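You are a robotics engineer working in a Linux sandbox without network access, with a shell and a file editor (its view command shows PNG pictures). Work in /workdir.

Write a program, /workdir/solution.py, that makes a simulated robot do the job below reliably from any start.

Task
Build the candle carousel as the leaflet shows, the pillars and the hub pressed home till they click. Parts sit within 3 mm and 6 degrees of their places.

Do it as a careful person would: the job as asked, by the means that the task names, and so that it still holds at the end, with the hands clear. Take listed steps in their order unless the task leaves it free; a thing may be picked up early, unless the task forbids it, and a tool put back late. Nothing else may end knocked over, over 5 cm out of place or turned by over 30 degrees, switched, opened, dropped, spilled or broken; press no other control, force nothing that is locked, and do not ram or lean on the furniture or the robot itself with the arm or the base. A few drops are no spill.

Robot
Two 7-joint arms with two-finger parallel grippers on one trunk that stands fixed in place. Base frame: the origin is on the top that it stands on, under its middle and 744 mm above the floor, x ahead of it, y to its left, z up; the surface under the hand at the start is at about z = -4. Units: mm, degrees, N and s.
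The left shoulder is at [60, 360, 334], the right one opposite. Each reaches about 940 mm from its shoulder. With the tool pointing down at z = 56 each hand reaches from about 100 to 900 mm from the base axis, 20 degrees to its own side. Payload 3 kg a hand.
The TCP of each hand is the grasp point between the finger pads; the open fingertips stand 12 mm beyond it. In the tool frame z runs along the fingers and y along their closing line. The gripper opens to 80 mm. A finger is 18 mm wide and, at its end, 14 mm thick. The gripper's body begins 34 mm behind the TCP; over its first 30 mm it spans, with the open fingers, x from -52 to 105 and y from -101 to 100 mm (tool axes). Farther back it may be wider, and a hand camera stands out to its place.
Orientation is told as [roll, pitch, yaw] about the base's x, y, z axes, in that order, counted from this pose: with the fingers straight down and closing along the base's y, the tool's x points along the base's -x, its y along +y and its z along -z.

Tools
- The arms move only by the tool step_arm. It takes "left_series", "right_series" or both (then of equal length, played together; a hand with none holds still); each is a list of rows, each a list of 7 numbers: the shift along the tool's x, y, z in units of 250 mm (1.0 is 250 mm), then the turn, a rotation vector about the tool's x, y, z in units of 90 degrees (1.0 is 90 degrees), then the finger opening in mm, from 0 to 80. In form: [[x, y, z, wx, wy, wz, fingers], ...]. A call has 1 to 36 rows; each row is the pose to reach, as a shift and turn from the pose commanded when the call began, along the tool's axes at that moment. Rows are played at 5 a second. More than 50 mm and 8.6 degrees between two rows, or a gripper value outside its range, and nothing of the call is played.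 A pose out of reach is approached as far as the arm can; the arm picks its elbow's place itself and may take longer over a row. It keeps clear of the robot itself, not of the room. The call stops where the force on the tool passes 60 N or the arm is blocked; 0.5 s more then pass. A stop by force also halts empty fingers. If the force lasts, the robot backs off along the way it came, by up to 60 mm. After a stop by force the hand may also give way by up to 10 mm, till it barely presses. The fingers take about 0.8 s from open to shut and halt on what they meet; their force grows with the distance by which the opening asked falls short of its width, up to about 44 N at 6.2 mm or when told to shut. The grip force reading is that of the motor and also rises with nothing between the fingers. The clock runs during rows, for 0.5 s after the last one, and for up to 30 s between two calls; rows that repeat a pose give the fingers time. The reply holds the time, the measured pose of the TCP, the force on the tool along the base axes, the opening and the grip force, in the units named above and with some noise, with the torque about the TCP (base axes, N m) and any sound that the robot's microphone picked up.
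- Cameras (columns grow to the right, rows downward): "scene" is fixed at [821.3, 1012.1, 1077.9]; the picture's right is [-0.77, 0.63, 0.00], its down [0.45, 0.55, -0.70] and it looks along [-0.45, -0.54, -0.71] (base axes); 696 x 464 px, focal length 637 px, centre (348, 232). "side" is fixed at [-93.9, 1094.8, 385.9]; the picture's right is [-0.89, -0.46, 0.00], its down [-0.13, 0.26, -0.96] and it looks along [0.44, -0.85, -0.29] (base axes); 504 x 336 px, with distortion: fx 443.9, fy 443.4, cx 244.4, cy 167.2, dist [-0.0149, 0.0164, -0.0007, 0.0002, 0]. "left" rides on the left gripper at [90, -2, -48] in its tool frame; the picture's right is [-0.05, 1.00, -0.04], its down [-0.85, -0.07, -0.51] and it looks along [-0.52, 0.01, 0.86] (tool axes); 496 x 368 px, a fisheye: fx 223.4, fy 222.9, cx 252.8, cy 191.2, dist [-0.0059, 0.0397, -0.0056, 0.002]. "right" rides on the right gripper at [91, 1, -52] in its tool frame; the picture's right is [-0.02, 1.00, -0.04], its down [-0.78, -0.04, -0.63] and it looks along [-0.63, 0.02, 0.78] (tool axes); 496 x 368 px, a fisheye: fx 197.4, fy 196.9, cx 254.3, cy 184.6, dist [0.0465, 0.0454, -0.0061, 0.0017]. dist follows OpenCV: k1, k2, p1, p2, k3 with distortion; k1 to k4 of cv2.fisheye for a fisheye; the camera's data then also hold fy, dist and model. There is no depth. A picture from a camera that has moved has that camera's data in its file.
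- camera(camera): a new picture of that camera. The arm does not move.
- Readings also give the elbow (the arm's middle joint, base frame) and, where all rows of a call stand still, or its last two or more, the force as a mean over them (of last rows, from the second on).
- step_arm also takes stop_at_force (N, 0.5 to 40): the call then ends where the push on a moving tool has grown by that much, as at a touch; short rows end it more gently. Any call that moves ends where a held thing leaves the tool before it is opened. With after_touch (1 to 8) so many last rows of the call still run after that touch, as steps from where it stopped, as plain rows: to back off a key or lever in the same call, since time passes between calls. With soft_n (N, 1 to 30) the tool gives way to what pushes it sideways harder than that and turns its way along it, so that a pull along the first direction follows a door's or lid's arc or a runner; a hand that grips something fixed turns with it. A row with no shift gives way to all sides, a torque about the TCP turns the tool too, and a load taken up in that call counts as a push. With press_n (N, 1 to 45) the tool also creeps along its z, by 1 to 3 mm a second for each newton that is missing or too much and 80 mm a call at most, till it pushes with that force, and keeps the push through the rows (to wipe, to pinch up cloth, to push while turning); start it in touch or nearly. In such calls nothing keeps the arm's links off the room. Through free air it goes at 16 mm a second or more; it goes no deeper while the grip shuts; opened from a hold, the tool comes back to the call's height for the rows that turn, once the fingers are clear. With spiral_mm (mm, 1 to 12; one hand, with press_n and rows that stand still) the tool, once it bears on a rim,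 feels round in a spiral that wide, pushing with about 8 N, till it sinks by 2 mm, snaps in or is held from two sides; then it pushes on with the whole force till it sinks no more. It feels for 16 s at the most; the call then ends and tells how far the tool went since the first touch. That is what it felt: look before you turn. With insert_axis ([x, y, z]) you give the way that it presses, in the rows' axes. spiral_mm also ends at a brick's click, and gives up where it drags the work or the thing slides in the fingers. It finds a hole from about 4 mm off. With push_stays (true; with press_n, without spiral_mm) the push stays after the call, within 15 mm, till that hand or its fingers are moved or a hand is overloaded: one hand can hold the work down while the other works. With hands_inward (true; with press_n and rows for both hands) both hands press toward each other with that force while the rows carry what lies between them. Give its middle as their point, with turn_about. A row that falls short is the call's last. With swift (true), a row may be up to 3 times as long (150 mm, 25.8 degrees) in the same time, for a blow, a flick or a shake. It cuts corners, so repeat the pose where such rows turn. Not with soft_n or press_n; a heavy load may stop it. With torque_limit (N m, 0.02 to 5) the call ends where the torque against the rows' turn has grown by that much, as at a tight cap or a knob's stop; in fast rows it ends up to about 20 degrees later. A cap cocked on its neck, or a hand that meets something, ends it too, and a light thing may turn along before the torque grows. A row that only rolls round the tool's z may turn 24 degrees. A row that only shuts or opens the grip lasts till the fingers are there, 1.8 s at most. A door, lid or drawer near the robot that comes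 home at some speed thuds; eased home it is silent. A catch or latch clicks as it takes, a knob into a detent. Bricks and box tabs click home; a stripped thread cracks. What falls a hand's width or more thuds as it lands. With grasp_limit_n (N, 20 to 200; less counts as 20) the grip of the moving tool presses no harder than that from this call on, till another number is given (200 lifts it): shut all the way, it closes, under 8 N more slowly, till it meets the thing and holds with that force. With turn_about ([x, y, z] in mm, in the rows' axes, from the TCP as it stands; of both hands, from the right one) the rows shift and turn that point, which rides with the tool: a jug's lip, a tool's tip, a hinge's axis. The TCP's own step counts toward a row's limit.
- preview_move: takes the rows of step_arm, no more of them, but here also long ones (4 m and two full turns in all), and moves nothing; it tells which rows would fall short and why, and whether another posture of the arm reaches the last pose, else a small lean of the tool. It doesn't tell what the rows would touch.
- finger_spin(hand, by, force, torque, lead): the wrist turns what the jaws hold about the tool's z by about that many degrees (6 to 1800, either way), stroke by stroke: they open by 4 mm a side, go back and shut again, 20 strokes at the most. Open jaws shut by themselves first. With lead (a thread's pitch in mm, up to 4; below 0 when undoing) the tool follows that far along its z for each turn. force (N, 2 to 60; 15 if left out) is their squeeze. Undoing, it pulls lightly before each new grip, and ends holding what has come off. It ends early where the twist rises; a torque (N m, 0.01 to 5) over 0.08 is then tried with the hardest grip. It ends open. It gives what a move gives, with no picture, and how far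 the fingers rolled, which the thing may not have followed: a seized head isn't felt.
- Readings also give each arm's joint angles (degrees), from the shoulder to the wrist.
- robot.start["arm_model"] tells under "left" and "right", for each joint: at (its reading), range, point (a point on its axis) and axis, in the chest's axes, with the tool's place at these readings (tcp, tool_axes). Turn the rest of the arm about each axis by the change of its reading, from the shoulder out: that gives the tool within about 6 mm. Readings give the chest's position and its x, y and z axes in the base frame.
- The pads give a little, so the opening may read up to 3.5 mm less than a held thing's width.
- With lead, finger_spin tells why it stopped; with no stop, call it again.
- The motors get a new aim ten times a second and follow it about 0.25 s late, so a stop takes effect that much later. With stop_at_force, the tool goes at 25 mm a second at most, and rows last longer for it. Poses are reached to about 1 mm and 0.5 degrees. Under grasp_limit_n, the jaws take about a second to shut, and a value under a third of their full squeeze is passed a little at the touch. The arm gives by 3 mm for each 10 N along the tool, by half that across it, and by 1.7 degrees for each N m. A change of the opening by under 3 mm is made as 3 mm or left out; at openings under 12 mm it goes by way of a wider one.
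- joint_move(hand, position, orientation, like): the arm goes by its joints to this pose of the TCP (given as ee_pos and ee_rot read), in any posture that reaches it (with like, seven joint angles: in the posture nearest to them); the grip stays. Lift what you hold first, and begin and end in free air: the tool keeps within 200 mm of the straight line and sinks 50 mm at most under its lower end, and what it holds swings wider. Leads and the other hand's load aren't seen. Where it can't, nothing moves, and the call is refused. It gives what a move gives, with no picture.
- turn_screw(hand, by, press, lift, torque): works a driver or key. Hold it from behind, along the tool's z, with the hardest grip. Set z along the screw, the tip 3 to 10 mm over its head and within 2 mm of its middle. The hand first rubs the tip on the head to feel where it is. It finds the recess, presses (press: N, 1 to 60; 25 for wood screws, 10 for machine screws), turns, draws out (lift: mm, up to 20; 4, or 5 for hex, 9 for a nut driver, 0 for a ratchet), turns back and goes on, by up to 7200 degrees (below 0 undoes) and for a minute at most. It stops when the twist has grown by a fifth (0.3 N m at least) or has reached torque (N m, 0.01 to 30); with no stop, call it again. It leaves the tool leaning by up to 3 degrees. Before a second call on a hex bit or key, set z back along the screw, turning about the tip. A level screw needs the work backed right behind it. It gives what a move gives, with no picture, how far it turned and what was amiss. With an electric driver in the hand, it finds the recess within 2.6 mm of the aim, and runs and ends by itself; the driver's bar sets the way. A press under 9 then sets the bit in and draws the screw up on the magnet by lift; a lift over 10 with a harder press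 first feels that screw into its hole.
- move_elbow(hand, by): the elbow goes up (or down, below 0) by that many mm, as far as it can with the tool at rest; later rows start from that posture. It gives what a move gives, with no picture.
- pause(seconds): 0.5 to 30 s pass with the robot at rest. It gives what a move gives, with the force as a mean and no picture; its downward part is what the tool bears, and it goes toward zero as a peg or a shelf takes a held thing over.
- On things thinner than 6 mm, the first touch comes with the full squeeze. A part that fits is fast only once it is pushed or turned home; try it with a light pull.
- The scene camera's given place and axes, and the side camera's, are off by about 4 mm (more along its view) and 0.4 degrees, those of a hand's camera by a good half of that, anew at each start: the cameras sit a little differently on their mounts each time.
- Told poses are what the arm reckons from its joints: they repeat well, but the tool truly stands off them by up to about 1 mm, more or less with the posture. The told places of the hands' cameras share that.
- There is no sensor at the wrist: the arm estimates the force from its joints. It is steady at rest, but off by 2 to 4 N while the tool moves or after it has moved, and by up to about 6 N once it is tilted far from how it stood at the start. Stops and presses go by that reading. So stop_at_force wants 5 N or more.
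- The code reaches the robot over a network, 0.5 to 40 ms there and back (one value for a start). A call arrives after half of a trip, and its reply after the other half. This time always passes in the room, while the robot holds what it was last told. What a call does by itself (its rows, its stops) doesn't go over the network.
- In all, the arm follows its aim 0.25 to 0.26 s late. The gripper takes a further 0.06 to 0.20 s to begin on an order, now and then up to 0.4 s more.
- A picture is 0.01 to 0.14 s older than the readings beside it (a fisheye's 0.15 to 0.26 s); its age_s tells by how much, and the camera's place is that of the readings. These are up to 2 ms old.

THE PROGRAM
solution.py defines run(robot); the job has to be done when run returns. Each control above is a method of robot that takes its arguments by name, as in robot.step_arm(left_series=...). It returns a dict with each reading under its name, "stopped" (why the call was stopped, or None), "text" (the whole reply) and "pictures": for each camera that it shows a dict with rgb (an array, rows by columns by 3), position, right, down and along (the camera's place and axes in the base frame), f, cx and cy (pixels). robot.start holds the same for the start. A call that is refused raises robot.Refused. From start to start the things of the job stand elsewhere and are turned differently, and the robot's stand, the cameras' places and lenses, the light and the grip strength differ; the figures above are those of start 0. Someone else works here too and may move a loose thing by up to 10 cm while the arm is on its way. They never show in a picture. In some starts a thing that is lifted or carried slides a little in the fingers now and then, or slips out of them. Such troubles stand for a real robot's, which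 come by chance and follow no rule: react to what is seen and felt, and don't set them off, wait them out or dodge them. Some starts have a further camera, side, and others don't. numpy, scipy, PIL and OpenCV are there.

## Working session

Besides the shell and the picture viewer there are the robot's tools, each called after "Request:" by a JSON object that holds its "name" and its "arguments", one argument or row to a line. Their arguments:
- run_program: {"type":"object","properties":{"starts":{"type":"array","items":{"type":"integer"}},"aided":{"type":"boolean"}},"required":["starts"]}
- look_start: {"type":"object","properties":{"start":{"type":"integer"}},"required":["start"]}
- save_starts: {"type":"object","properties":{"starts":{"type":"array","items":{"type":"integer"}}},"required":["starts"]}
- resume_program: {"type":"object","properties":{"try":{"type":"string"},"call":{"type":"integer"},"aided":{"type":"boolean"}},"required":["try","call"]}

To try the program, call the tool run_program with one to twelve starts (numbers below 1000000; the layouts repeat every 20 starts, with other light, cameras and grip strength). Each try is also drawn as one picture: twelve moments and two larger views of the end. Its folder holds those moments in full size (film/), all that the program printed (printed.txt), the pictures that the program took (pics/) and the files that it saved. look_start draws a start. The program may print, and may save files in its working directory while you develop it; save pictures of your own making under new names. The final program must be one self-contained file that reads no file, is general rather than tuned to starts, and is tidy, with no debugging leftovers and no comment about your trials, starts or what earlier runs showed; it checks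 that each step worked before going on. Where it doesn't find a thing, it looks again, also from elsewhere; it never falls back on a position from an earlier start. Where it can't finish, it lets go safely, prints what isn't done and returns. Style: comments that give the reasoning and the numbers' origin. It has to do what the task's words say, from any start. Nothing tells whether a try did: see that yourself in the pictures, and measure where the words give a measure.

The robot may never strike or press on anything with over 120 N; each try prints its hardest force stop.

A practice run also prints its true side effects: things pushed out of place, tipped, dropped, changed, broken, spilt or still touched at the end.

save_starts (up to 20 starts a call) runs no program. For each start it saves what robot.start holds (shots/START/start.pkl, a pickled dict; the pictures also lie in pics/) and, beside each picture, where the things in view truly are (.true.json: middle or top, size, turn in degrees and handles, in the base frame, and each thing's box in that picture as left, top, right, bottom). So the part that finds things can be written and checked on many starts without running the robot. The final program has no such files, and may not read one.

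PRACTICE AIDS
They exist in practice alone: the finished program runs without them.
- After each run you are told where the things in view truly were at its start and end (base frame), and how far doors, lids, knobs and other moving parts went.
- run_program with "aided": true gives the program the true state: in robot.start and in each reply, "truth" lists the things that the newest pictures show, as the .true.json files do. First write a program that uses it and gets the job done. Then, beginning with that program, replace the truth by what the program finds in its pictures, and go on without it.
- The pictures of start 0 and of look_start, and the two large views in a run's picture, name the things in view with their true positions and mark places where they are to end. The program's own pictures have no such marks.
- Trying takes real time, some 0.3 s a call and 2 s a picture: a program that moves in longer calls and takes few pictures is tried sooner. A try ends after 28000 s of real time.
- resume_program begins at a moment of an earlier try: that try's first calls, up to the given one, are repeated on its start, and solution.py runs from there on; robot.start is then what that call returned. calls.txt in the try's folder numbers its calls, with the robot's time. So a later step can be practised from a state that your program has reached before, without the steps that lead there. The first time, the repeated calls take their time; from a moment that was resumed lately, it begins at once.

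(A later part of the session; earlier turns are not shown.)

```bash
cd /workdir && cat dev/ed.py && python3 - <<'E'
import sys; sys.path.insert(0,'dev')
from ed import *
sub('d_solid','''    "red": (-6, 25, 0.4, 3),
    "wood": (-61, 15, 0.2, 0.55),
    "brass": (-68, 16, 0.4, 3),
    "yellow": (-78, 11, 0.5, 3),
    "orange": (-55, 15, 0.35, 1.1),
    "green": (-138, 13, 0.35, 3),
    "tray": (-172, 14, 0.15, 0.6),
    "brown": (-28, 20, 0.15, 0.55),''','''    "red": (-5, 28, 0.4, 3),
    "wood": (-59, 18, 0.2, 0.6),
    "brass": (-68, 16, 0.4, 3),
    "yellow": (-76, 13, 0.5, 3),
    "orange": (-46, 25, 0.35, 1.2),
    "green": (-138, 14, 0.35, 3),
    "tray": (-170, 18, 0.15, 0.6),
    "brown": (-34, 23, 0.15, 0.55),''')
sub('g_world','''        self.ratio = risen / stayed, free.sum()  # DEV
        return risen < stayed''','''        self.ratio = risen / stayed, free.sum()  # DEV
        return risen < 0.55 * stayed  # the tray's floor, which shows around a small rack, brings the two closer''')
sub('i_plan','''        for way, joints in product(ways, arm.chain.postures(self.tool)):
            for lift in np.linspace(0, self.rise, 3 + int(self.rise / 80)):
                T = shifted(self.tool, way * lift)
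                joints = arm.chain.solve(T, joints)
                if not arm.chain.is_easy(joints) or arm.link_gap(joints, self.balls) < 8:
                    break
                if way is not UP and arm.gap(arm.hand(40), T, self.balls) < 2:
                    break
''','''        for way, joints in product(ways, arm.chain.postures(self.tool)):
            lifts = np.linspace(0, self.rise, 3 + int(self.rise / 80))
            for shift in [*self.retreat, *np.outer(lifts, way)]:
                T = shifted(self.tool, shift)
                joints = arm.chain.solve(T, joints)
                if not arm.chain.is_easy(joints) or arm.link_gap(joints, self.balls) < 8:
                    break
                if shift[:2].any() and arm.gap(arm.hand(40), T, self.balls) < 2:
                    break
''')
sub('i_plan','''    @cached_property
    def posture(self):''','''    @property
    def retreat(self):
        """The shifts by which the hand leaves a part that it has placed; from the side it first clears the spindle."""
        if isinstance(self.subject, Thing):
            return []
        back = -30 * self.tool[:3, 2]
        return [back, back + 45 * UP] if self.subject.kind == "disc" and self.subject.depth else [45 * UP]

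    @cached_property
    def posture(self):''')
sub('k_build','''        if grip is SIDE_GRIP:
            arm.move(arm.pose @ pose((0, 0, -30)))
        arm.move(shifted(arm.pose, UP * 45))
''','''        for goal in [shifted(arm.pose, shift) for shift in stand.retreat]:
            arm.move(goal)
''')
E
grep -n 'grip' src/k_build.py | sed -n '1,60p' | grep -n 'def place\|action('; cd dev; OMP_NUM_THREADS=1 python3 sv.py '042_start3[0-4]' '042_start2*' '036_start2[2-4]' > /tmp/a.txt & cd /workdir/dev; OMP_NUM_THREADS=1 python3 sv.py '042_start3[5-8]' 042_start7 '036_start1*' '036_start2[6-9]' > /tmp/b.txt; wait; cat /tmp/a.txt /tmp/b.txt
```

```text
def sub(f,a,b):
    import glob
    p=glob.glob(f'/workdir/src/{f}*.py')[0] if '/' not in f else f; s=open(p).read()
    assert s.count(a)==1,(f,s.count(a),a[:80]); open(p,'w').write(s.replace(a,b))
def span(f,a,z,b):
    "replace from a up to (not including) z"
    import glob
    p=glob.glob(f'/workdir/src/{f}*.py')[0] if '/' not in f else f; s=open(p).read()
    assert s.count(a)==1,(f,s.count(a),a[:80]); i=s.index(a); j=s.index(z,i+1) if z else len(s); open(p,'w').write(s[:i]+b+s[j:])
11:173:            action(stand, move.grip)
22:332:    def place(self, stand, grip):
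036_start22 missing ['vane'] bad [] [(0.82, 'toadstool'), (0.86, 'spindle'), (0.88, 'candle')] 22s
036_start23 missing [] bad [] [(0.86, 'candle'), (0.87, 'candle'), (0.88, 'candle')] 23s
036_start24 missing ['pillar'] bad [] [(0.78, 'toadstool'), (0.79, 'spindle'), (0.89, 'candle')] 22s
042_start21 missing [] bad [] [(0.8, 'spindle'), (0.81, 'tree'), (0.86, 'toadstool')] 16s
042_start25 missing [] bad [] [(0.78, 'toadstool'), (0.83, 'spindle'), (0.88, 'bell')] 22s
042_start30 missing [] bad [] [(0.7, 'spindle'), (0.82, 'toadstool'), (0.88, 'candle')] 22s
042_start31 missing [] bad [] [(0.81, 'toadstool'), (0.84, 'spindle'), (0.87, 'candle')] 22s
042_start32 missing ['candle'] bad [] [(0.75, 'toadstool'), (0.84, 'candle'), (0.86, 'spindle')] 28s
042_start33 missing ['vane'] bad [] [(0.75, 'tree'), (0.82, 'spindle'), (0.83, 'toadstool')] 25s
042_start34 missing [] bad [] [(0.81, 'candle'), (0.84, 'toadstool'), (0.87, 'candle')] 21s
036_start13 missing [] bad [] [(0.78, 'pillar'), (0.8, 'spindle'), (0.87, 'candle')] 21s
036_start14 missing [] bad [] [(0.72, 'toadstool'), (0.82, 'spindle'), (0.85, 'candle')] 23s
036_start26 missing [] bad [] [(0.78, 'candle'), (0.8, 'spindle'), (0.83, 'toadstool')] 23s
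036_start27 missing [] bad [] [(0.75, 'spindle'), (0.83, 'toadstool'), (0.88, 'candle')] 22s
036_start28 missing [] bad [] [(0.81, 'candle'), (0.85, 'spindle'), (0.85, 'toadstool')] 23s
036_start29 missing [] bad [] [(0.81, 'spindle'), (0.87, 'candle'), (0.87, 'tree')] 21s
042_start35 missing [] bad [] [(0.72, 'spindle'), (0.86, 'toadstool'), (0.87, 'candle')] 23s
042_start36 missing [] bad [] [(0.78, 'toadstool'), (0.82, 'spindle'), (0.84, 'pillar')] 17s
042_start37 missing [] bad [] [(0.81, 'candle'), (0.86, 'candle'), (0.88, 'pillar')] 21s
042_start38 missing [] bad [] [(0.79, 'spindle'), (0.86, 'toadstool'), (0.88, 'candle')] 21s
042_start7 missing [] bad [] [(0.71, 'spindle'), (0.8, 'candle'), (0.8, 'toadstool')] 17s
```

```bash
cd /workdir && ls dev; grep -l 'wrapm' dev/*.py; cat dev/kinsim.py
```

```text
build.py
bundle.py
calls.py
cam.py
col.pkl
col.py
col2.py
e1.py
e2.py
e3.py
e4.py
ed.py
gaps.py
hooks.py
kinsim.py
lab.py
pics.py
pp.sh
pr.sh
replay.py
sheet.py
show.py
snapl.py
stat.py
sum.sh
sv.py
t1.py
t10.py
t11.py
t12.py
t13.py
t14.py
t15.py
t16.py
t17.py
t18.py
t19.py
t2.py
t20.py
t21.py
t22.py
t23.py
t24.py
t25.py
t26.py
t27.py
t28.py
t29.py
t3.py
t30.py
t31.py
t32.py
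t33.py
t34.py
t35.py
t36.py
t37.py
t38.py
t39.py
t4.py
t40.py
t41.py
t42.py
t43.py
t5.py
t6.py
t7.py
t8.py
t9.py
top.py
track.py
x_arm.py
x_leg.py
x_lib.py
x_meet.py
x_tree.py
dev/hooks.py
"kinsim.py from to [drop|kind] [v]: plans and travels on jittered layouts with an ideal robot and no vision"
import sys,glob,pickle,types,time,subprocess,os,io,zlib,traceback
p=f'/tmp/ks_{os.getpid()}.py'; subprocess.run(['python3','/workdir/dev/build.py','final','out='+p],capture_output=True)
H=open('/workdir/dev/hooks.py').read()
exec(compile(open(p).read(),p,'exec')); exec(H[H.index('class Un('):H.index('def snap(')]); exec(H[H.index('def upgrade('):H.index('real_run=')])
import builtins; np.set_printoptions(suppress=True,precision=1,linewidth=200)
LAY={}
for f in sorted(glob.glob('/workdir/runs/019_*/snaps.pkl')+glob.glob('/workdir/runs/02[16]_*/snaps.pkl')+glob.glob('/workdir/runs/033_*/snaps.pkl')): LAY[int(f.split('start')[1].split('/')[0])%20]=f
MODE=sys.argv[3] if len(sys.argv)>3 else ''; V='v' in sys.argv[3:]
class Fake:
    class Refused(Exception): pass
    def reply(s,stopped=None):
        o={'stopped':stopped}
        for a in B.arms:
            T=s.T[a.name]; o.update({a.name+'_ee_rot':Rotation.from_matrix(T[:3,:3]@FINGERS_DOWN).as_euler('xyz',degrees=True),a.name+'_ee_pos':T[:3,3],a.name+'_joint angles':s.q[a.name],a.name+'_wrist_force':(0,0,0),a.name+'_gripper_width':s.w[a.name]})
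        return o
    def pause(s,seconds): return s.reply()
    def joint_move(s,hand,position,orientation,like):
        a=B.arms[hand=='right']; s.q[hand]=vec(*like); s.T[hand]=a.chain.forward(s.q[hand])[0]; return s.reply()
    def step_arm(s,**k):
        hand='left' if 'left_series' in k else 'right'; a=B.arms[hand=='right']; T0=s.T[hand]
        for r in np.array(k[hand+'_series']):
            T=T0@pose(r[:3]*250,turn(r[3:6]*90)); q=a.chain.solve(T,s.q[hand])
            if q is None:
                if V: builtins.print('     stuck',T0[:3,3],s.T[hand][:3,3],T[:3,3],s.q[hand],[f.name for f in traceback.extract_stack()[-7:-3]])
                break
            s.q[hand],s.T[hand],s.w[hand]=q,T,r[6] or s.shut[hand]
        return s.reply()
LOG=[]
def print(*a):
    LOG.append(' '.join(map(str,a)))
    if V: builtins.print('   ',*a)
NS=types.SimpleNamespace
Arm.look=lambda s:NS(); Lookout.watch=lambda s,a:NS(); Builder.sight=lambda s,t,v:NS(pose=t.pose); Builder.check=lambda s,*a:None
Builder.sight_held=lambda s,*a,**k:None; Builder.press=lambda s,a,seat:a.heard.add('snap')
if os.environ.get('ACROSS'):
    def sh(s,*a,**k):
        t=time.process_time(); o=s.arm.other; P=[]; Arm.look=lambda a:P.append((a.pose[:3,3].round(),a.joints.round())) or NS()
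        v=o.look_across(s.arm.held.middle); builtins.print(s.arm.held.kind[:4],round(norm(P[0][0]-s.arm.held.middle)) if v else 'NONE',f'{time.process_time()-t:.0f}s',end='; ')
    Builder.sight_held=sh
def loc(s,t,views,*a): t.lost=not views; return bool(views)
Lookout.locate=loc
opick,oplace=Builder.pick,Builder.place
def drop(w,th,centre,spread,standing=False):
    sh=th.shape
    for _ in range(500):
        if standing: T=upright(th.pose[:3,3]*UP,rng.uniform(0,360))
        else:
            rests=[d for d in sh.rests if (abs(d[2])<0.7 or th.kind in THREADED+('vane',))]
            R=turn(UP*rng.uniform(0,360))@turn_onto(rests[rng.integers(len(rests))]+1e-6,-UP)
            T=pose((*-(R@sh.middle)[:2],w.table+4.8-(sh.skin@R[2]).min()),R)
        T=shifted(T,(*(centre[:2]+rng.normal(size=2)*spread),0)); spread*=1.01
        b=w.obstacles([th,w.the('tray')]); tr=w.the('tray')
        if sh.distance(apply(inverse(T),b[:,:3])).min()>(8 if standing else 0.5) and tr.shape.distance(apply(inverse(tr.pose)@T,sh.skin)).min()>-1.5 and apply(T,sh.skin)[:,0].min()>170: return T
    return th.pose
def pick(s,stand,grip):
    global DROP
    th=stand.subject; COST.append((round(stand.cost+stand.strain),'pick '+th.kind))
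    if V: builtins.print('PICK',th.kind,stand.arm.name,stand.tool[:3,3].round(),stand.tool[:3,2],round(stand.cost,1),round(stand.strain,1),stand.posture.round(),grip.point)
    home=th.pose; opick(s,stand,grip)
    if DROP and th.kind==DROP[0]:
        DROP[1]-=1
        if DROP[1]<0:
            DROP=None; th.attach(None); th.pose=home; th.pose=drop(s.world,th,th.middle,30); th.lost=True; th.staged=False; stand.arm.grip(30)
            raise Slipped(f'DROP {th.kind} {th.middle.round()} z {th.pose[:3,2]}')
def place(s,stand,grip):
    k=stand.arm.held.kind; COST.append((round(stand.cost+stand.strain),'place '+k))
    if V: builtins.print('PLACE',k,stand.arm.name,stand.tool[:3,3].round(),stand.tool[:3,2],round(stand.cost,1),round(stand.strain,1),stand.posture.round())
    oplace(s,stand,grip)
    if KIND and not DROP and all(t.seat in s.seats.values() for kk in (SPOTS if KIND in SPOTS else [KIND]) for t in s.world.all(kk)): raise Done()
otake=Builder.take_hold
def take(s,stand,grip): REC.shut[stand.arm.name]=grip.width*s.world.scale-1; otake(s,stand,grip)
Builder.take_hold=take
class Done(BaseException): pass
Builder.pick,Builder.place=pick,place
ok=0
for seed in range(int(sys.argv[1]),int(sys.argv[2])):
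    rng=np.random.default_rng(seed); REC=Fake(); S=pickle.load(open(LAY.get(seed%20,LAY[3]),'rb')); B=Un(io.BytesIO(zlib.decompress(S[min(S)]))).load(); upgrade(B); w=B.world
    B.lookout=Lookout(w,B.arms)
    REC.q={a.name:a.joints for a in B.arms}; REC.T={a.name:a.pose for a in B.arms}; REC.w={a.name:a.width for a in B.arms}; REC.shut={}
    if seed>=20:
        figs=[w.the(k) for k in SPOTS]; ps=[t.pose for t in figs]
        for t,i in zip(figs,rng.permutation(3)): t.pose=ps[i]
        for t in figs+w.all('hub')+w.all('disc'):
            for _ in range(20):
                T=shifted(t.pose,(*rng.uniform(-10,10,2),0))
                if t.shape.distance(apply(inverse(T),w.obstacles([t,w.the('tray')])[:,:3])).min()>14: t.pose=T; break
        for k in ('base','disc','hub'): w.the(k).pose=w.the(k).pose@upright((0,0,0),rng.uniform(0,360))
        M=upright((*rng.uniform(-15,15,2),0),rng.uniform(-1.5,1.5))
        for t in w.things: t.pose=M@t.pose
    KIND=DROP=None
    if MODE not in ('','v'):
        KIND=str(rng.choice(['spindle','disc',*SPOTS,'candle','pillar','crown','hub','vane'] if MODE=='drop' else list(SPOTS) if MODE=='fig' else [MODE])); DROP=[KIND,rng.integers(COUNTS[KIND])]
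        for step in STEPS:
            if any(p[0]==KIND for p in step): break
            for seat in B.open_seats(step):
                t=next(t for t in w.all(seat.kind) if not t.seat); t.attach(seat.owner,seat); t.pose=seat.pose
    LOG.clear(); COST=[]; t0=time.process_time(); res='ok'
    try: B.build(); B.park()
    except Done: pass
    except Failed as e: res='FAILED'
    except Exception: res='CRASH '+traceback.format_exc()[-600:]
    ok+=res=='ok'; u=[l for i,l in enumerate(LOG) if l not in LOG[:i]]
    if res!='ok' or len(LOG)>bool(KIND)*2 or V: builtins.print(seed,res,f'{time.process_time()-t0:.0f}s',len(LOG),u[:5],max(COST,default=''),flush=True)
builtins.print('ok',ok)
```

```bash
cd /workdir && python3 - <<'E'
import sys; sys.path.insert(0,'dev')
from ed import *
sub('k_build','''        stand, action = (move.pick, self.pick) if move.pick else (move.place, self.place)
''','''        stand = move.pick or move.place
''')
sub('k_build','''            action(stand, move.grip)
''','''            if move.pick:
                self.pick(stand, move.grip)
            else:
                self.place(stand)
''')
sub('k_build','def place(self, stand, grip):','def place(self, stand):')
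sub('j_survey','''        for kind, count in COUNTS.items():
            if len(world.all(kind)) < count:
                raise Missing(f"only {len(world.all(kind))} of {count} were found: {kind}")
        world.surveyed = True
''','''        for kind, count in COUNTS.items():  # what is still missing may have fallen over, or moved between the views
            for _ in range(count - len(world.all(kind))):
                if kind in FLAT:
                    raise Missing(f"the {kind} was not found")
                world.things.append(Thing(kind, world.shapes[kind], world.the("base").pose, lost=True))
        self.find_lost(self.arms[0])
        world.surveyed = True
''')
sub('j_survey','''        for x, least in ((250, 0.68), (480, 0.62), (None, SEEN)):  # doubtful finds wait for more views''','''        for x, least in ((250, 0.68), (480, 0.64), (None, 0.6)):  # doubtful finds wait for more views''')
sub('j_survey','''was not found again")''','''was not found")''')
sub('g_world','def __init__(self, kind, shape, T):','def __init__(self, kind, shape, T, lost=False):')
sub('g_world','self.lost = False  # it has left','self.lost = lost  # it has left')
sub('j_survey','''        seen = likeliest([world.sight_loose(thing.kind, views, thing.pose), *world.search(thing.kind, views, centre, span)])
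''','''        guesses = [thing.pose]
        if thing.kind in ("pillar", "candle"):  # their holes let them lean by up to some 12 degrees
            guesses.append(hunt(thing.shape, views[:4], thing.pose, (2, 2, 1, 8, 8, 0), thing.pose @ pose(12 * UP)))
        seen = likeliest([*(world.sight_loose(thing.kind, views, T) for T in guesses),
                          *world.search(thing.kind, views, centre, span)])
''')
sub('dev/hooks.py','''    def _(old,s,stand,grip,nm=nm):''','''    def _(old,s,stand,*grip,nm=nm):''')
sub('dev/hooks.py','r=old(s,stand,grip)','r=old(s,stand,*grip)')
sub('dev/hooks.py','round(grip.width*','round(grip[0].width*')
sub('dev/kinsim.py','def place(s,stand,grip):','def place(s,stand):')
sub('dev/kinsim.py','oplace(s,stand,grip)','oplace(s,stand)')
sub('dev/kinsim.py','Lookout.locate=loc','Lookout.locate=loc; World.rack_has_risen=lambda *a:False')
E
cat > dev/x_drop.py <<'E'

# forced slip, for practice: DROPS maps a hash of the start to (kind, calls after the pick)
_st={'left':None}
@wrapm(Builder,'pick')
def _(old,s,stand,grip):
    r=old(s,stand,grip)
    if _st['left'] is None and stand.subject.kind==DROP[0]: _st.update(left=DROP[1],arm=stand.arm)
    return r
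@wrapm(Arm,'call')
def _(old,s,control,**k):
    if _st['left'] is not None and s is _st['arm']:
        _st['left']-=1
        if _st['left']==-1 and s.held:
            D('!! FORCED DROP',s.held.kind,s.pose[:3,3].round()); row=lambda w:[[0,0,0,0,0,0,w]]
            REC.step_arm(**{s.name+'_series':row(s.width+7)*3}); REC.step_arm(**{s.name+'_series':row(0)*2})
    return old(s,control,**k)
E
cd dev; (OMP_NUM_THREADS=1 timeout 550 python3 kinsim.py 110 122 > /tmp/a.txt &  OMP_NUM_THREADS=1 timeout 550 python3 kinsim.py 122 134 > /tmp/b.txt; wait); cat /tmp/a.txt /tmp/b.txt
```

```text
ok 12
126 ok 38s 1 ['toadstool: the left arm has no free way'] (28, 'place tree')
ok 12
```

```bash
cd /workdir && (cat dev/x_drop.py; cat <<'E'
_run=run
def run(robot):
    global DROP
    DROP=('spindle',int(robot.start['pictures']['left']['f']*10)%5); _run(robot)
E
) > /tmp/x.py && python3 dev/build.py stop=disc extra=/tmp/x.py
```

```text
2514 lines
```

Request:
{"name": "run_program", "arguments": {
  "starts": [21,22,23,24,30,36],
  "aided": true
}}

```text
start 21: the program ran to its end; ended at 262 s after 194 calls; force stops 0; side effects: none; picture: runs/043_start21/film.png
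truly, at the start (base frame, mm): carousel base middle [349.0, 31.0, 19.0], turned -66.0 degrees; spindle middle [457.0, 291.0, 104.0], turned -97.0 degrees; carousel disc middle [264.0, 338.0, 18.0], turned 39.0 degrees; fir tree middle [228.0, 449.0, 31.0], turned 107.0 degrees; toadstool middle [274.0, 480.0, 24.0], turned 171.0 degrees; wooden bell middle [250.0, 515.0, 25.0], turned -97.0 degrees; three-armed crown middle [386.0, -227.0, 23.0], turned -99.0 degrees; vane middle [189.0, -323.0, 25.0], turned -99.0 degrees; vane middle [236.0, -330.0, 25.0], turned -99.0 degrees; vane middle [283.0, -337.0, 25.0], turned -99.0 degrees; vane middle [330.0, -344.0, 25.0], turned -99.0 degrees; vane middle [377.0, -351.0, 25.0], turned -99.0 degrees; vane middle [424.0, -359.0, 25.0], turned -99.0 degrees; small red candle middle [380.0, 440.0, 36.0], turned -65.0 degrees; small red candle middle [349.0, 406.0, 36.0], turned -52.0 degrees; small red candle middle [357.0, 325.0, 36.0], turned 5.0 degrees
truly, at the end (base frame, mm): carousel base middle [349.0, 31.0, 19.0], turned -66.0 degrees; spindle middle [349.0, 34.0, 120.0], turned -131.0 degrees; carousel disc middle [264.0, 338.0, 18.0], turned 39.0 degrees; fir tree middle [227.0, 449.0, 31.0], turned 107.0 degrees; toadstool middle [273.0, 480.0, 24.0], turned 171.0 degrees; wooden bell middle [250.0, 515.0, 25.0], turned -97.0 degrees; three-armed crown middle [386.0, -227.0, 23.0], turned -99.0 degrees; vane middle [189.0, -323.0, 25.0], turned -99.0 degrees; vane middle [236.0, -330.0, 25.0], turned -99.0 degrees; vane middle [283.0, -337.0, 25.0], turned -99.0 degrees; vane middle [330.0, -344.0, 25.0], turned -99.0 degrees; vane middle [377.0, -351.0, 25.0], turned -99.0 degrees; vane middle [424.0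, -359.0, 25.0], turned -99.0 degrees; small red candle middle [380.0, 440.0, 36.0], turned -65.0 degrees; small red candle middle [349.0, 406.0, 36.0], turned -52.0 degrees; small red candle middle [357.0, 325.0, 36.0], turned 5.0 degrees

start 22: the program ran to its end; ended at 323 s after 225 calls; force stops 0; side effects: none; picture: runs/043_start22/film.png
truly, at the start (base frame, mm): carousel base middle [368.0, 30.0, 20.0], turned -81.0 degrees; spindle middle [478.0, 236.0, 106.0], turned -87.0 degrees; carousel disc middle [292.0, 244.0, 19.0], turned -8.0 degrees; fir tree middle [250.0, 397.0, 33.0], turned -27.0 degrees; toadstool middle [241.0, 318.0, 26.0], turned 119.0 degrees; wooden bell middle [299.0, 367.0, 27.0], turned 170.0 degrees; three-armed crown middle [471.0, -229.0, 25.0], turned -90.0 degrees; vane middle [290.0, -355.0, 27.0], turned -90.0 degrees; vane middle [338.0, -355.0, 27.0], turned -90.0 degrees; vane middle [386.0, -354.0, 27.0], turned -90.0 degrees; vane middle [433.0, -354.0, 27.0], turned -90.0 degrees; vane middle [481.0, -354.0, 27.0], turned -90.0 degrees; vane middle [529.0, -353.0, 27.0], turned -90.0 degrees; small red candle middle [384.0, 371.0, 38.0], turned -171.0 degrees; small red candle middle [361.0, 337.0, 38.0], turned 164.0 degrees; small red candle middle [388.0, 279.0, 38.0], turned 102.0 degrees
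truly, at the end (base frame, mm): carousel base middle [368.0, 30.0, 20.0], turned -81.0 degrees; spindle middle [519.0, 165.0, 9.0], turned 22.0 degrees; carousel disc middle [286.0, 232.0, 19.0], turned -12.0 degrees; fir tree middle [256.0, 388.0, 33.0], turned -32.0 degrees; toadstool middle [241.0, 309.0, 26.0], turned 114.0 degrees; wooden bell middle [302.0, 354.0, 27.0], turned 165.0 degrees; three-armed crown middle [471.0, -229.0, 25.0], turned -90.0 degrees; vane middle [290.0, -355.0, 27.0], turned -90.0 degrees; vane middle [338.0, -355.0, 27.0], turned -90.0 degrees; vane middle [386.0, -354.0, 27.0], turned -90.0 degrees; vane middle [433.0, -354.0, 27.0], turned -90.0 degrees; vane middle [481.0, -354.0, 27.0], turned -90.0 degrees; vane middle [529.0, -353.0, 27.0], turned -90.0 degrees; small red candle middle [387.0, 350.0, 38.0], turned -176.0 degrees; small red candle middle [331.0, 283.0, 10.0], turned -168.0 degrees; small red candle middle [384.0, 258.0, 38.0], turned 97.0 degrees

start 23: the program ran to its end; ended at 244 s after 174 calls; force stops 0; side effects: the hand isn't clear of cc spindle; picture: runs/043_start23/film.png
truly, at the start (base frame, mm): carousel base middle [327.0, 5.0, 16.0], turned -105.0 degrees; spindle middle [485.0, 197.0, 99.0], turned -85.0 degrees; carousel disc middle [288.0, 190.0, 15.0], turned 21.0 degrees; fir tree middle [264.0, 276.0, 28.0], turned 85.0 degrees; toadstool middle [217.0, 385.0, 21.0], turned 19.0 degrees; wooden bell middle [308.0, 334.0, 22.0], turned -125.0 degrees; three-armed crown middle [436.0, -254.0, 20.0], turned -15.0 degrees; vane middle [260.0, -456.0, 22.0], turned -81.0 degrees; vane middle [307.0, -449.0, 22.0], turned -81.0 degrees; vane middle [353.0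, -442.0, 22.0], turned -81.0 degrees; vane middle [399.0, -435.0, 22.0], turned -81.0 degrees; vane middle [445.0, -428.0, 22.0], turned -81.0 degrees; vane middle [491.0, -421.0, 22.0], turned -81.0 degrees; small red candle middle [381.0, 325.0, 33.0], turned -85.0 degrees; small red candle middle [385.0, 280.0, 33.0], turned 59.0 degrees; small red candle middle [389.0, 236.0, 33.0], turned 96.0 degrees
truly, at the end (base frame, mm): carousel base middle [327.0, 5.0, 16.0], turned -105.0 degrees; spindle middle [327.0, 3.0, 115.0], turned -143.0 degrees; carousel disc middle [264.0, 177.0, 15.0], turned 14.0 degrees; fir tree middle [252.0, 265.0, 28.0], turned 78.0 degrees; toadstool middle [220.0, 380.0, 21.0], turned 11.0 degrees; wooden bell middle [303.0, 317.0, 22.0], turned -133.0 degrees; three-armed crown middle [436.0, -254.0, 20.0], turned -15.0 degrees; vane middle [260.0, -456.0, 22.0], turned -81.0 degrees; vane middle [307.0, -449.0, 22.0], turned -81.0 degrees; vane middle [353.0, -442.0, 22.0], turned -81.0 degrees; vane middle [399.0, -435.0, 22.0], turned -81.0 degrees; vane middle [445.0, -428.0, 22.0], turned -81.0 degrees; vane middle [491.0, -421.0, 22.0], turned -81.0 degrees; small red candle middle [374.0, 297.0, 33.0], turned -93.0 degrees; small red candle middle [372.0, 253.0, 33.0], turned 52.0 degrees; small red candle middle [370.0, 208.0, 33.0], turned 88.0 degrees

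start 24: the program ran to its end; ended at 263 s after 189 calls; force stops 0; side effects: the hand isn't clear of cc spindle; picture: runs/043_start24/film.png
truly, at the start (base frame, mm): carousel base middle [349.0, -104.0, 18.0], turned -54.0 degrees; spindle middle [510.0, 121.0, 102.0], turned -94.0 degrees; carousel disc middle [329.0, 153.0, 18.0], turned -173.0 degrees; fir tree middle [362.0, 276.0, 31.0], turned 59.0 degrees; toadstool middle [314.0, 224.0, 24.0], turned -159.0 degrees; wooden bell middle [303.0, 300.0, 25.0], turned 143.0 degrees; three-armed crown middle [437.0, -325.0, 19.0], turned 143.0 degrees; vane middle [219.0, -476.0, 25.0], turned -105.0 degrees; vane middle [264.0, -488.0, 25.0], turned -105.0 degrees; vane middle [309.0, -500.0, 25.0], turned -105.0 degrees; vane middle [354.0, -512.0, 25.0], turned -105.0 degrees; vane middle [399.0, -524.0, 25.0], turned -105.0 degrees; vane middle [444.0, -537.0, 25.0], turned -105.0 degrees; small red candle middle [428.0, 260.0, 36.0], turned -94.0 degrees; small red candle middle [425.0, 215.0, 36.0], turned 123.0 degrees; small red candle middle [437.0, 147.0, 36.0], turned 17.0 degrees
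truly, at the end (base frame, mm): carousel base middle [349.0, -104.0, 18.0], turned -54.0 degrees; spindle middle [348.0, -103.0, 118.0], turned -131.0 degrees; carousel disc middle [329.0, 153.0, 18.0], turned -173.0 degrees; fir tree middle [362.0, 276.0, 31.0], turned 59.0 degrees; toadstool middle [314.0, 224.0, 24.0], turned -159.0 degrees; wooden bell middle [303.0, 300.0, 25.0], turned 143.0 degrees; three-armed crown middle [437.0, -325.0, 19.0], turned 143.0 degrees; vane middle [219.0, -476.0, 25.0], turned -105.0 degrees; vane middle [264.0, -488.0, 25.0], turned -105.0 degrees; vane middle [309.0, -500.0, 25.0], turned -105.0 degrees; vane middle [354.0, -512.0, 25.0], turned -105.0 degrees; vane middle [399.0, -524.0, 25.0], turned -105.0 degrees; vane middle [444.0, -537.0, 25.0], turned -105.0 degrees; small red candle middle [428.0, 260.0, 36.0], turned -94.0 degrees; small red candle middle [425.0, 215.0, 36.0], turned 123.0 degrees; small red candle middle [437.0, 147.0, 36.0], turned 17.0 degrees

start 30: the program ran to its end; ended at 352 s after 241 calls; force stops 0; side effects: cc tray left tipped; cc tray left was pushed out of place; picture: runs/043_start30/film.png
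truly, at the start (base frame, mm): carousel base middle [304.0, 3.0, 22.0], turned -102.0 degrees; spindle middle [503.0, 184.0, 105.0], turned -91.0 degrees; carousel disc middle [291.0, 208.0, 21.0], turned -113.0 degrees; fir tree middle [261.0, 391.0, 34.0], turned -72.0 degrees; toadstool middle [252.0, 279.0, 27.0], turned -51.0 degrees; wooden bell middle [308.0, 352.0, 28.0], turned 100.0 degrees; three-armed crown middle [369.0, -236.0, 25.0], turned 66.0 degrees; vane middle [222.0, -424.0, 28.0], turned -82.0 degrees; vane middle [269.0, -418.0, 28.0], turned -82.0 degrees; vane middle [315.0, -411.0, 28.0], turned -82.0 degrees; vane middle [361.0, -405.0, 28.0], turned -82.0 degrees; vane middle [408.0, -399.0, 28.0], turned -82.0 degrees; vane middle [454.0, -393.0, 28.0], turned -82.0 degrees; small red candle middle [412.0, 322.0, 39.0], turned -91.0 degrees; small red candle middle [412.0, 277.0, 39.0], turned -1.0 degrees; small red candle middle [401.0, 207.0, 39.0], turned 121.0 degrees
truly, at the end (base frame, mm): carousel base middle [304.0, 3.0, 22.0], turned -102.0 degrees; spindle middle [301.0, 6.0, 121.0], turned -113.0 degrees; carousel disc middle [467.0, -39.0, 54.0], turned -171.0 degrees; fir tree middle [648.0, -54.0, 31.0], turned -56.0 degrees; toadstool middle [733.0, 35.0, 12.0], turned -99.0 degrees; wooden bell middle [774.0, 352.0, 11.0], turned 20.0 degrees; three-armed crown middle [369.0, -236.0, 25.0], turned 66.0 degrees; vane middle [222.0, -424.0, 28.0], turned -82.0 degrees; vane middle [269.0, -418.0, 28.0], turned -82.0 degrees; vane middle [315.0, -411.0, 28.0], turned -82.0 degrees; vane middle [361.0, -405.0, 28.0], turned -82.0 degrees; vane middle [408.0, -399.0, 28.0], turned -82.0 degrees; vane middle [454.0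, -393.0, 28.0], turned -82.0 degrees; small red candle middle [417.0, -72.0, 94.0], turned 82.0 degrees; small red candle middle [399.0, -54.0, 130.0], turned -156.0 degrees; small red candle middle [698.0, -25.0, 7.0], turned -81.0 degrees

start 36: the program ran to its end; ended at 144 s after 104 calls; force stops 0; side effects: none; picture: runs/043_start36/film.png
truly, at the start (base frame, mm): carousel base middle [335.0, 9.0, 15.0], turned -46.0 degrees; spindle middle [461.0, 193.0, 98.0], turned -90.0 degrees; carousel disc middle [282.0, 206.0, 14.0], turned -155.0 degrees; fir tree middle [233.0, 290.0, 27.0], turned 131.0 degrees; toadstool middle [249.0, 386.0, 20.0], turned 55.0 degrees; wooden bell middle [272.0, 321.0, 21.0], turned 64.0 degrees; three-armed crown middle [412.0, -260.0, 19.0], turned 56.0 degrees; vane middle [269.0, -436.0, 21.0], turned -85.0 degrees; vane middle [316.0, -432.0, 21.0], turned -85.0 degrees; vane middle [362.0, -429.0, 21.0], turned -85.0 degrees; vane middle [409.0, -425.0, 21.0], turned -85.0 degrees; vane middle [455.0, -421.0, 21.0], turned -85.0 degrees; vane middle [501.0, -417.0, 21.0], turned -85.0 degrees; small red candle middle [370.0, 330.0, 32.0], turned -30.0 degrees; small red candle middle [349.0, 290.0, 32.0], turned -95.0 degrees; small red candle middle [347.0, 230.0, 32.0], turned 18.0 degrees
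truly, at the end (base frame, mm): carousel base middle [335.0, 9.0, 15.0], turned -46.0 degrees; spindle middle [338.0, 7.0, 114.0], turned -123.0 degrees; carousel disc middle [282.0, 206.0, 14.0], turned -155.0 degrees; fir tree middle [233.0, 290.0, 27.0], turned 131.0 degrees; toadstool middle [249.0, 386.0, 20.0], turned 55.0 degrees; wooden bell middle [272.0, 321.0, 21.0], turned 64.0 degrees; three-armed crown middle [412.0, -260.0, 19.0], turned 56.0 degrees; vane middle [269.0, -436.0, 21.0], turned -85.0 degrees; vane middle [316.0, -432.0, 21.0], turned -85.0 degrees; vane middle [362.0, -429.0, 21.0], turned -85.0 degrees; vane middle [409.0, -425.0, 21.0], turned -85.0 degrees; vane middle [455.0, -421.0, 21.0], turned -85.0 degrees; vane middle [501.0, -417.0, 21.0], turned -85.0 degrees; small red candle middle [370.0, 330.0, 32.0], turned -30.0 degrees; small red candle middle [349.0, 290.0, 32.0], turned -95.0 degrees; small red candle middle [347.0, 230.0, 32.0], turned 18.0 degrees
```

```bash
cd /workdir && for s in 22 23 30; do echo "== $s"; awk '/FORCED/{f=1} f' runs/043_start$s/printed.txt | grep -v 'search block\|sight base\|>> step' | sed 's/  */ /g; s/true mid-mine//' | cut -c1-165 | head -42; done;  for s in 21 24; do grep "fallen" runs/043_start$s/printed.txt; done
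```

```text
== 22
[78 125s] !! FORCED DROP spindle [475. 232. 217.]
[81 130s] !! spindle: the spindle slid in the fingers
[89 141s] !! side spindle agr 0.66 n 184 tcp [ 2.5 0. 13.4] rot [-0.1 -3.6 0. ] foot [-9.1 0.2 13.1] w 3.0 |  [ 0.7 8.9 -18.1] foot 77.0 tilt 4 yaw -118.0
[89 141s] PLACE spindle left [370. 28. 217.] yaw -45 tilt 3 cost 0.0 q [ 47. -9. -0. 139. 0. 53. 2.] cpu 33
[92 144s] !! the pillar is not where it was
[99 154s] search pillar {} [('[479.2 405.9 3.7] lean 0.0 yaw -0.0', 0.91)] 0.1s
[99 154s] !! spindle: something was moved
[99 154s] PLACE spindle left [370. 28. 217.] yaw -45 tilt 3 cost 0.0 q [ 47. -9. -0. 139. 0. 53. 2.] cpu 34
[108 168s] !! side spindle agr 0.71 n 179 tcp [0.3 0.7 1.9] rot [-0.4 0.7 -0. ] foot [2.6 2.1 2. ] w 3.0 |  [ -0.6 6.2 -15.9] foot 50.0 tilt 5 yaw -118.0
[111 171s] held spindle agr 0.66 n 75 tcp [ 0.2 -0.7 0.1] rot [-1.8 0.1 -0.1] foot [ 0.5 5.5 -0.1] w 3.0 |  [ -1.8 3.7 -16.3] foot 35.0 tilt 4 yaw -119.0
[117 178s] feel miss [ 0. -0.5 15.8] dF [0.3 1.3 1.1]
[121 181s] press [(0.0, 0), (0.0, 6), (0.1, 12), (-1.0, 16), (-1.0, -2)] [-0.4 -0.4 -1. ] [ 0.9 0.8 -1.6]
[129 192s] !! side spindle agr 0.65 n 173 tcp [-0.2 0.8 -0. ] rot [2.2 0.1 0.1] foot [ 0.1 -6.9 0.2] w 3.0 |  [ -0.5 7.4 -14.3] foot 19.0 tilt 4 yaw -119.0
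[130 194s] !! spindle: it stopped 13.6 mm above its place
[138 203s] feel miss [ 0.2 0.5 13.6] dF [ 1.5 -0.5 0.5]
[140 205s] !! spindle: it was put down, as a fresh grip may do better
[140 205s] PICK spindle left [476. 233. 188.] yaw -18 tilt -1 cost 0.0 q [ 18. -12. 0. 147. -3. 45. 2.] cpu 39
[144 208s] !! the pillar is not where it was
[144 208s] !! the candle is not where it was
[144 208s] !! the spindle is not where it was
[151 216s] search pillar {} [] 0.9s
[151 216s] search pillar {'fallen': True} [('[627.9 370.1 2.1] lean 86.7 yaw -35.5', 0.85)] 0.4s
[157 227s] search candle {} [('[383.3 257.1 2.9] lean 0.0 yaw -0.0', 0.89)] 0.1s
[163 236s] search spindle {} [] 0.7s
[163 236s] search spindle {'fallen': True} [('[442.5 161.2 5.8] lean 87.6 yaw -89.3', 0.77)] 1.7s
[163 236s] !! spindle: something was moved
[164 242s] PICK spindle right [347. 167. 17.] yaw -3 tilt -8 cost 3.3 q [ 63. 33. -0. 114. -15. 35. 78.] cpu 45
[169 249s] !! the disc is not where it was
[178 261s] search disc {} [('[285.6 231.4 2.8] lean 0.2 yaw -12.3', 0.97)] 0.3s
[178 261s] !! spindle: something was moved
[178 261s] PICK spindle right [347. 167. 17.] yaw -3 tilt -8 cost 3.3 q [ 63. 33. -0. 114. -15. 35. 78.] cpu 47
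[181 267s] !! the candle is not where it was
[188 275s] search candle {} [('[387.5 349.7 2.9] lean 0.0 yaw 0.0', 0.93)] 0.1s
[188 275s] !! spindle: something was moved
[188 275s] PICK spindle right [347. 167. 17.] yaw -3 tilt -8 cost 3.3 q [ 63. 33. -0. 114. -15. 35. 78.] cpu 48
[191 281s] sight spindle agr 0.71 n 152 d [-1.4 2.1 -7.8] rot [-0.1 -2.4 1. ] |  [180.6 -3.5 10.9] foot -9.0 tilt 95 yaw 22.0
[194 285s] feel miss [-0.2 0.7 14.2] dF [0.1 1.6 0.2]
[195 286s] !! spindle: the fingers touched something on their way down
[202 294s] search spindle {} [] 0.7s
[202 294s] search spindle {'fallen': True} [('[202.2 184.2 9.7] lean 89.3 yaw 179.4', 0.83)] 0.4s
[202 294s] !! spindle: no hand can take it
[205 299s] search spindle {} [] 0.1s
== 23
[77 120s] !! FORCED DROP spindle [489. 195. 209.]
[81 125s] !! spindle: the spindle left the fingers
[87 133s] search spindle {} [] 1.0s
[87 133s] search spindle {'fallen': True} [('[329.2 -10. 30.5] lean 100.1 yaw 18.8', 0.93)] 0.8s
[87 133s] PICK spindle left [ 400. -118. 8.] yaw -57 tilt 0 cost 0.0 q [ 55. 31. -0. 119. -3. 31. 1.] cpu 31
[91 140s] sight spindle agr 0.92 n 193 d [ -2.1 3.3 -15.3] rot [-4.2 -2.7 -0. ] |  [ 1. -0.6 6.8] foot -12.0 tilt 100 yaw -149.0
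[94 144s] feel miss [-0.5 0.1 4.2] dF [ 0.7 0.1 -0.2]
[97 146s] sight spindle agr 0.84 n 532 d [ 1.8 -1.6 17. ] rot [ 4.1 2.7 -0.1] |  [ 0.1 0.2 -1.6] foot -12.0 tilt 100 yaw -149.0
[100 150s] width 4.3 exp 5.6
[104 155s] held spindle agr 0.79 n 220 tcp [ 0.3 -0.6 1.3] rot [-0. -1.3 -0.2] foot [ 0.8 -1.1 4.3] w 4.3 |  [-0.6 0.3 0.7] foot 309.0 tilt 50 yaw -171.0
[104 155s] PICK spindle right [400. -38. 430.] yaw 26 tilt -13 cost 0.0 q [ 27. -39. -9. 139. 44. 68. -12.] cpu 32
[111 164s] sight spindle agr 0.79 n 246 d [ 0.3 -0.1 0.3] rot [ 0.3 -0.1 -0.1] |  [-0.8 0.6 0.7] foot 309.0 tilt 50 yaw -171.0
[113 169s] feel miss [0.8 0. 0.6] dF [-0.1 -0.9 -0.1]
[115 170s] sight spindle agr 0.81 n 344 d [0.2 1.4 2.4] rot [ 0.8 -0.1 -0.1] |  [-0.7 0.2 -0.6] foot 309.0 tilt 50 yaw -171.0
[122 178s] width 5.4 exp 5.6
[124 182s] PLACE spindle right [327. 5. 195.] yaw 51 tilt 0 cost 0.0 q [ 54. -9. 0. 143. -0. 46. 3.] cpu 33
[127 185s] !! the disc is not where it was
[127 185s] !! the candle is not where it was
[134 193s] search disc {} [('[264. 177.2 -0. ] lean 0.1 yaw 13.8', 0.98)] 0.3s
[140 203s] search candle {} [('[369.5 208. -0.5] lean 0.0 yaw 0.0', 0.86)] 0.1s
[140 203s] !! spindle: something was moved
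[140 203s] PLACE spindle right [327. 5. 195.] yaw 51 tilt 0 cost 0.0 q [ 54. -9. 0. 143. -0. 46. 3.] cpu 35
[151 217s] !! side spindle agr 0.88 n 222 tcp [-0.2 -0. 1.3] rot [0.3 0. 0. ] foot [-0. -0.9 1.3] w 5.4 |  [-0.7 -0.1 0.7] foot 63.0 tilt 0 yaw -143.0
[165 234s] !! side spindle agr 0.88 n 224 tcp [-0.2 -0. 0. ] rot [0. 0.1 0. ] foot [ 0.1 -0.1 0. ] w 5.4 |  [-0. -1.2 0.6] foot 48.0 tilt 0 yaw -143.0
[170 241s] feel miss [0.4 0.2 0.4] dF [0.3 0.2 1.2]
[174 244s] check spindle agr 0.81 n 71 in seat [0.1 0.2 0. ] lean 0.9 yaw -15.6 |  [ 0.4 -1.5 -1.2] foot 15.0 tilt 1 yaw -143.0
[174 244s] sight spindle agr 0.81 n 71 d [0.1 0.2 0. ] rot [ 0.6 0.8 -87.6] in seat [0.1 0.2 0. ] lean 0.9 yaw -15.6 |  [ 0.1 -0.2 -1.2] foot 15.0 tilt 1 yaw -143.0
[174 244s] STOPPED
 
== 30
[83 129s] !! FORCED DROP spindle [305. 3. 249.]
[87 134s] !! spindle: the spindle left the fingers
[93 141s] search spindle {} [] 0.8s
[93 141s] search spindle {'fallen': True} [('[250.9 144.3 3.5] lean 87.9 yaw -95.4', 0.76)] 0.8s
[95 149s] PICK spindle right [345. 142. 15.] yaw -1 tilt -12 cost 5.5 q [ 62. 30. -1. 121. -25. 30. 85.] cpu 31
[100 157s] sight spindle agr 0.72 n 267 d [ -4.5 1.7 -11.1] rot [-0. -1.2 -0.1] |  [ -42.3 -142.7 122.8] foot 20.0 tilt 2 yaw -118.0
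[103 160s] feel miss [ 0.6 0.6 14.4] dF [-1.3 0.1 1.4]
[104 161s] !! spindle: the fingers touched something on their way down
[111 170s] search spindle {} [] 0.4s
[111 170s] PICK spindle right [380. 142. 16.] yaw 179 tilt 20 cost 9.1 q [ 61. 32. -1. 118. -41. 30. -84.] cpu 32
[114 174s] sight spindle agr 0.74 n 129 d [ 3.3 -0.7 -24.8] rot [-0.1 -7.5 0.8] |  [ -46.4 -142.2 126.7] foot 20.0 tilt 2 yaw -118.0
[117 178s] feel miss [-0.1 -0.2 12.8] dF [-0.7 2.2 0.6]
[118 178s] !! spindle: the fingers touched something on their way down
[125 190s] search spindle {} [] 0.4s
[125 190s] PICK spindle right [345. 144. 13.] yaw 179 tilt 11 cost 7.6 q [ 62. 31. -1. 120. -23. 30. -97.] cpu 34
[128 195s] sight spindle agr 0.68 n 186 d [ 0.3 0.6 16.4] rot [ 0.2 8.9 -0.1] |  [ -46.2 -143.3 116.2] foot 20.0 tilt 2 yaw -118.0
[131 199s] feel miss [-0. 0.5 3.9] dF [-0.7 -0.7 0.7]
[134 201s] sight spindle agr 0.61 n 340 d [-2. 0.1 -0.6] rot [-0. -2.9 0.1] |  [ -44.8 -143.7 111.6] foot 20.0 tilt 2 yaw -118.0
[140 207s] width 4.1 exp 5.6
[141 210s] >> joint_move None ['heard: thud, thud, thud']
[141 210s] !! spindle: the spindle slid in the fingers
[149 220s] !! side spindle agr 0.46 n 247 tcp [-1.8 0.9 -4.1] rot [ 0.1 16.4 -0.3] foot [-0. 1.3 23.1] w 5.6 |  [ -94.5 -70.7 -107.9] foot 20.0 tilt 2 yaw -119.0
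[150 223s] >> joint_move stopped (right hand): the held thing left the tool; the commanded pose is now the measured one []
[151 224s] !! spindle: the spindle left the fingers
[157 231s] search spindle {} [] 0.6s
[157 231s] search spindle {'fallen': True} [('[591.3 95.2 16.4] lean 83.7 yaw 112.0', 0.65)] 5.8s
[163 245s] search spindle {} [] 1.3s
[163 245s] search spindle {'fallen': True} [('[159.7 208.3 4.7] lean 92.4 yaw 34.9', 0.7)] 7.4s
[163 245s] !! spindle: no hand can take it
[164 245s] !! spindle: joint_move was refused: it found no way there; nothing moved
[192 288s] search spindle {} [] 1.7s
[192 288s] search spindle {'fallen': True} [('[ 201.4 -488.7 15.1] lean 89.8 yaw 7.4', 0.88)] 2.2s
[192 288s] !! spindle: no hand can take it
[198 299s] search spindle {} [] 0.2s
[198 299s] search spindle {'fallen': True} [('[ 202.2 -493.1 16.1] lean 91.0 yaw 10.1', 0.86)] 0.4s
[198 299s] !! spindle: no hand can take it
[204 306s] search spindle {} [] 0.2s
[204 306s] search spindle {'fallen': True} [('[ 198.8 -484.2 11.9] lean 86.7 yaw 0.3', 0.84)] 0.4s
[204 306s] !! spindle: no hand can take it
[210 313s] search spindle {} [] 0.2s
[210 313s] !! spindle: no hand can take it
[216 320s] search spindle {} [] 0.2s
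[94 136s]   search spindle {'fallen': True} [] 5.4s
[100 150s]   search spindle {'fallen': True} [('[246.6 272.9   3.1] lean 88.8 yaw 84.3', 0.84)] 0.9s
[115 172s]   search spindle {'fallen': True} [('[180.1 293.3 -12.9] lean 74.5 yaw -159.7', 0.86)] 0.4s
[193 259s]   search spindle {'fallen': True} [('[191.6 342.8  14.9] lean 92.0 yaw 168.4', 0.86)] 0.5s
[148 214s]   search spindle {'fallen': True} [] 5.0s
```

```bash
cd /workdir && for d in $(ls -d runs/0[1-4]*_start* | sort -V); do grep -q FORCED $d/printed.txt && continue; grep -q '^RESUME=(' $d/solution.py && continue; r=$(grep -h 'left the fingers\|slid in the' $d/printed.txt | sed 's/ [0-9]*s\] !! [a-z]*://; s/ the//g; s/fingers//' | tr '\n' ' '); [ -n "$r" ] && echo "$(basename $d): $r"; done | cut -c1-220; ls -d runs/0[1-4]*_start* | wc -l
```

```text
019_start5: [368 candle left      raise Slipped(f"the {self.held.kind} left ") <run_path>.Slipped: candle left  
021_start5: [604 hub left  
021_start7: [297 tree left  
021_start10: [839 vane left  
026_start18: [626 crown slid in  [663 crown slid in  
026_start19: [261 tree left  
033_start7: [332 tree slid in  [336 tree left  [389 tree left  
036_start21: [987 vane slid in  [996 vane slid in  
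036_start28: [390 candle slid in  
042_start7: [313 tree slid in  
042_start21: [253 spindle slid in  [263 spindle left  
042_start30: [202 tree slid in  
043_start36: [77 spindle slid in  
100
```

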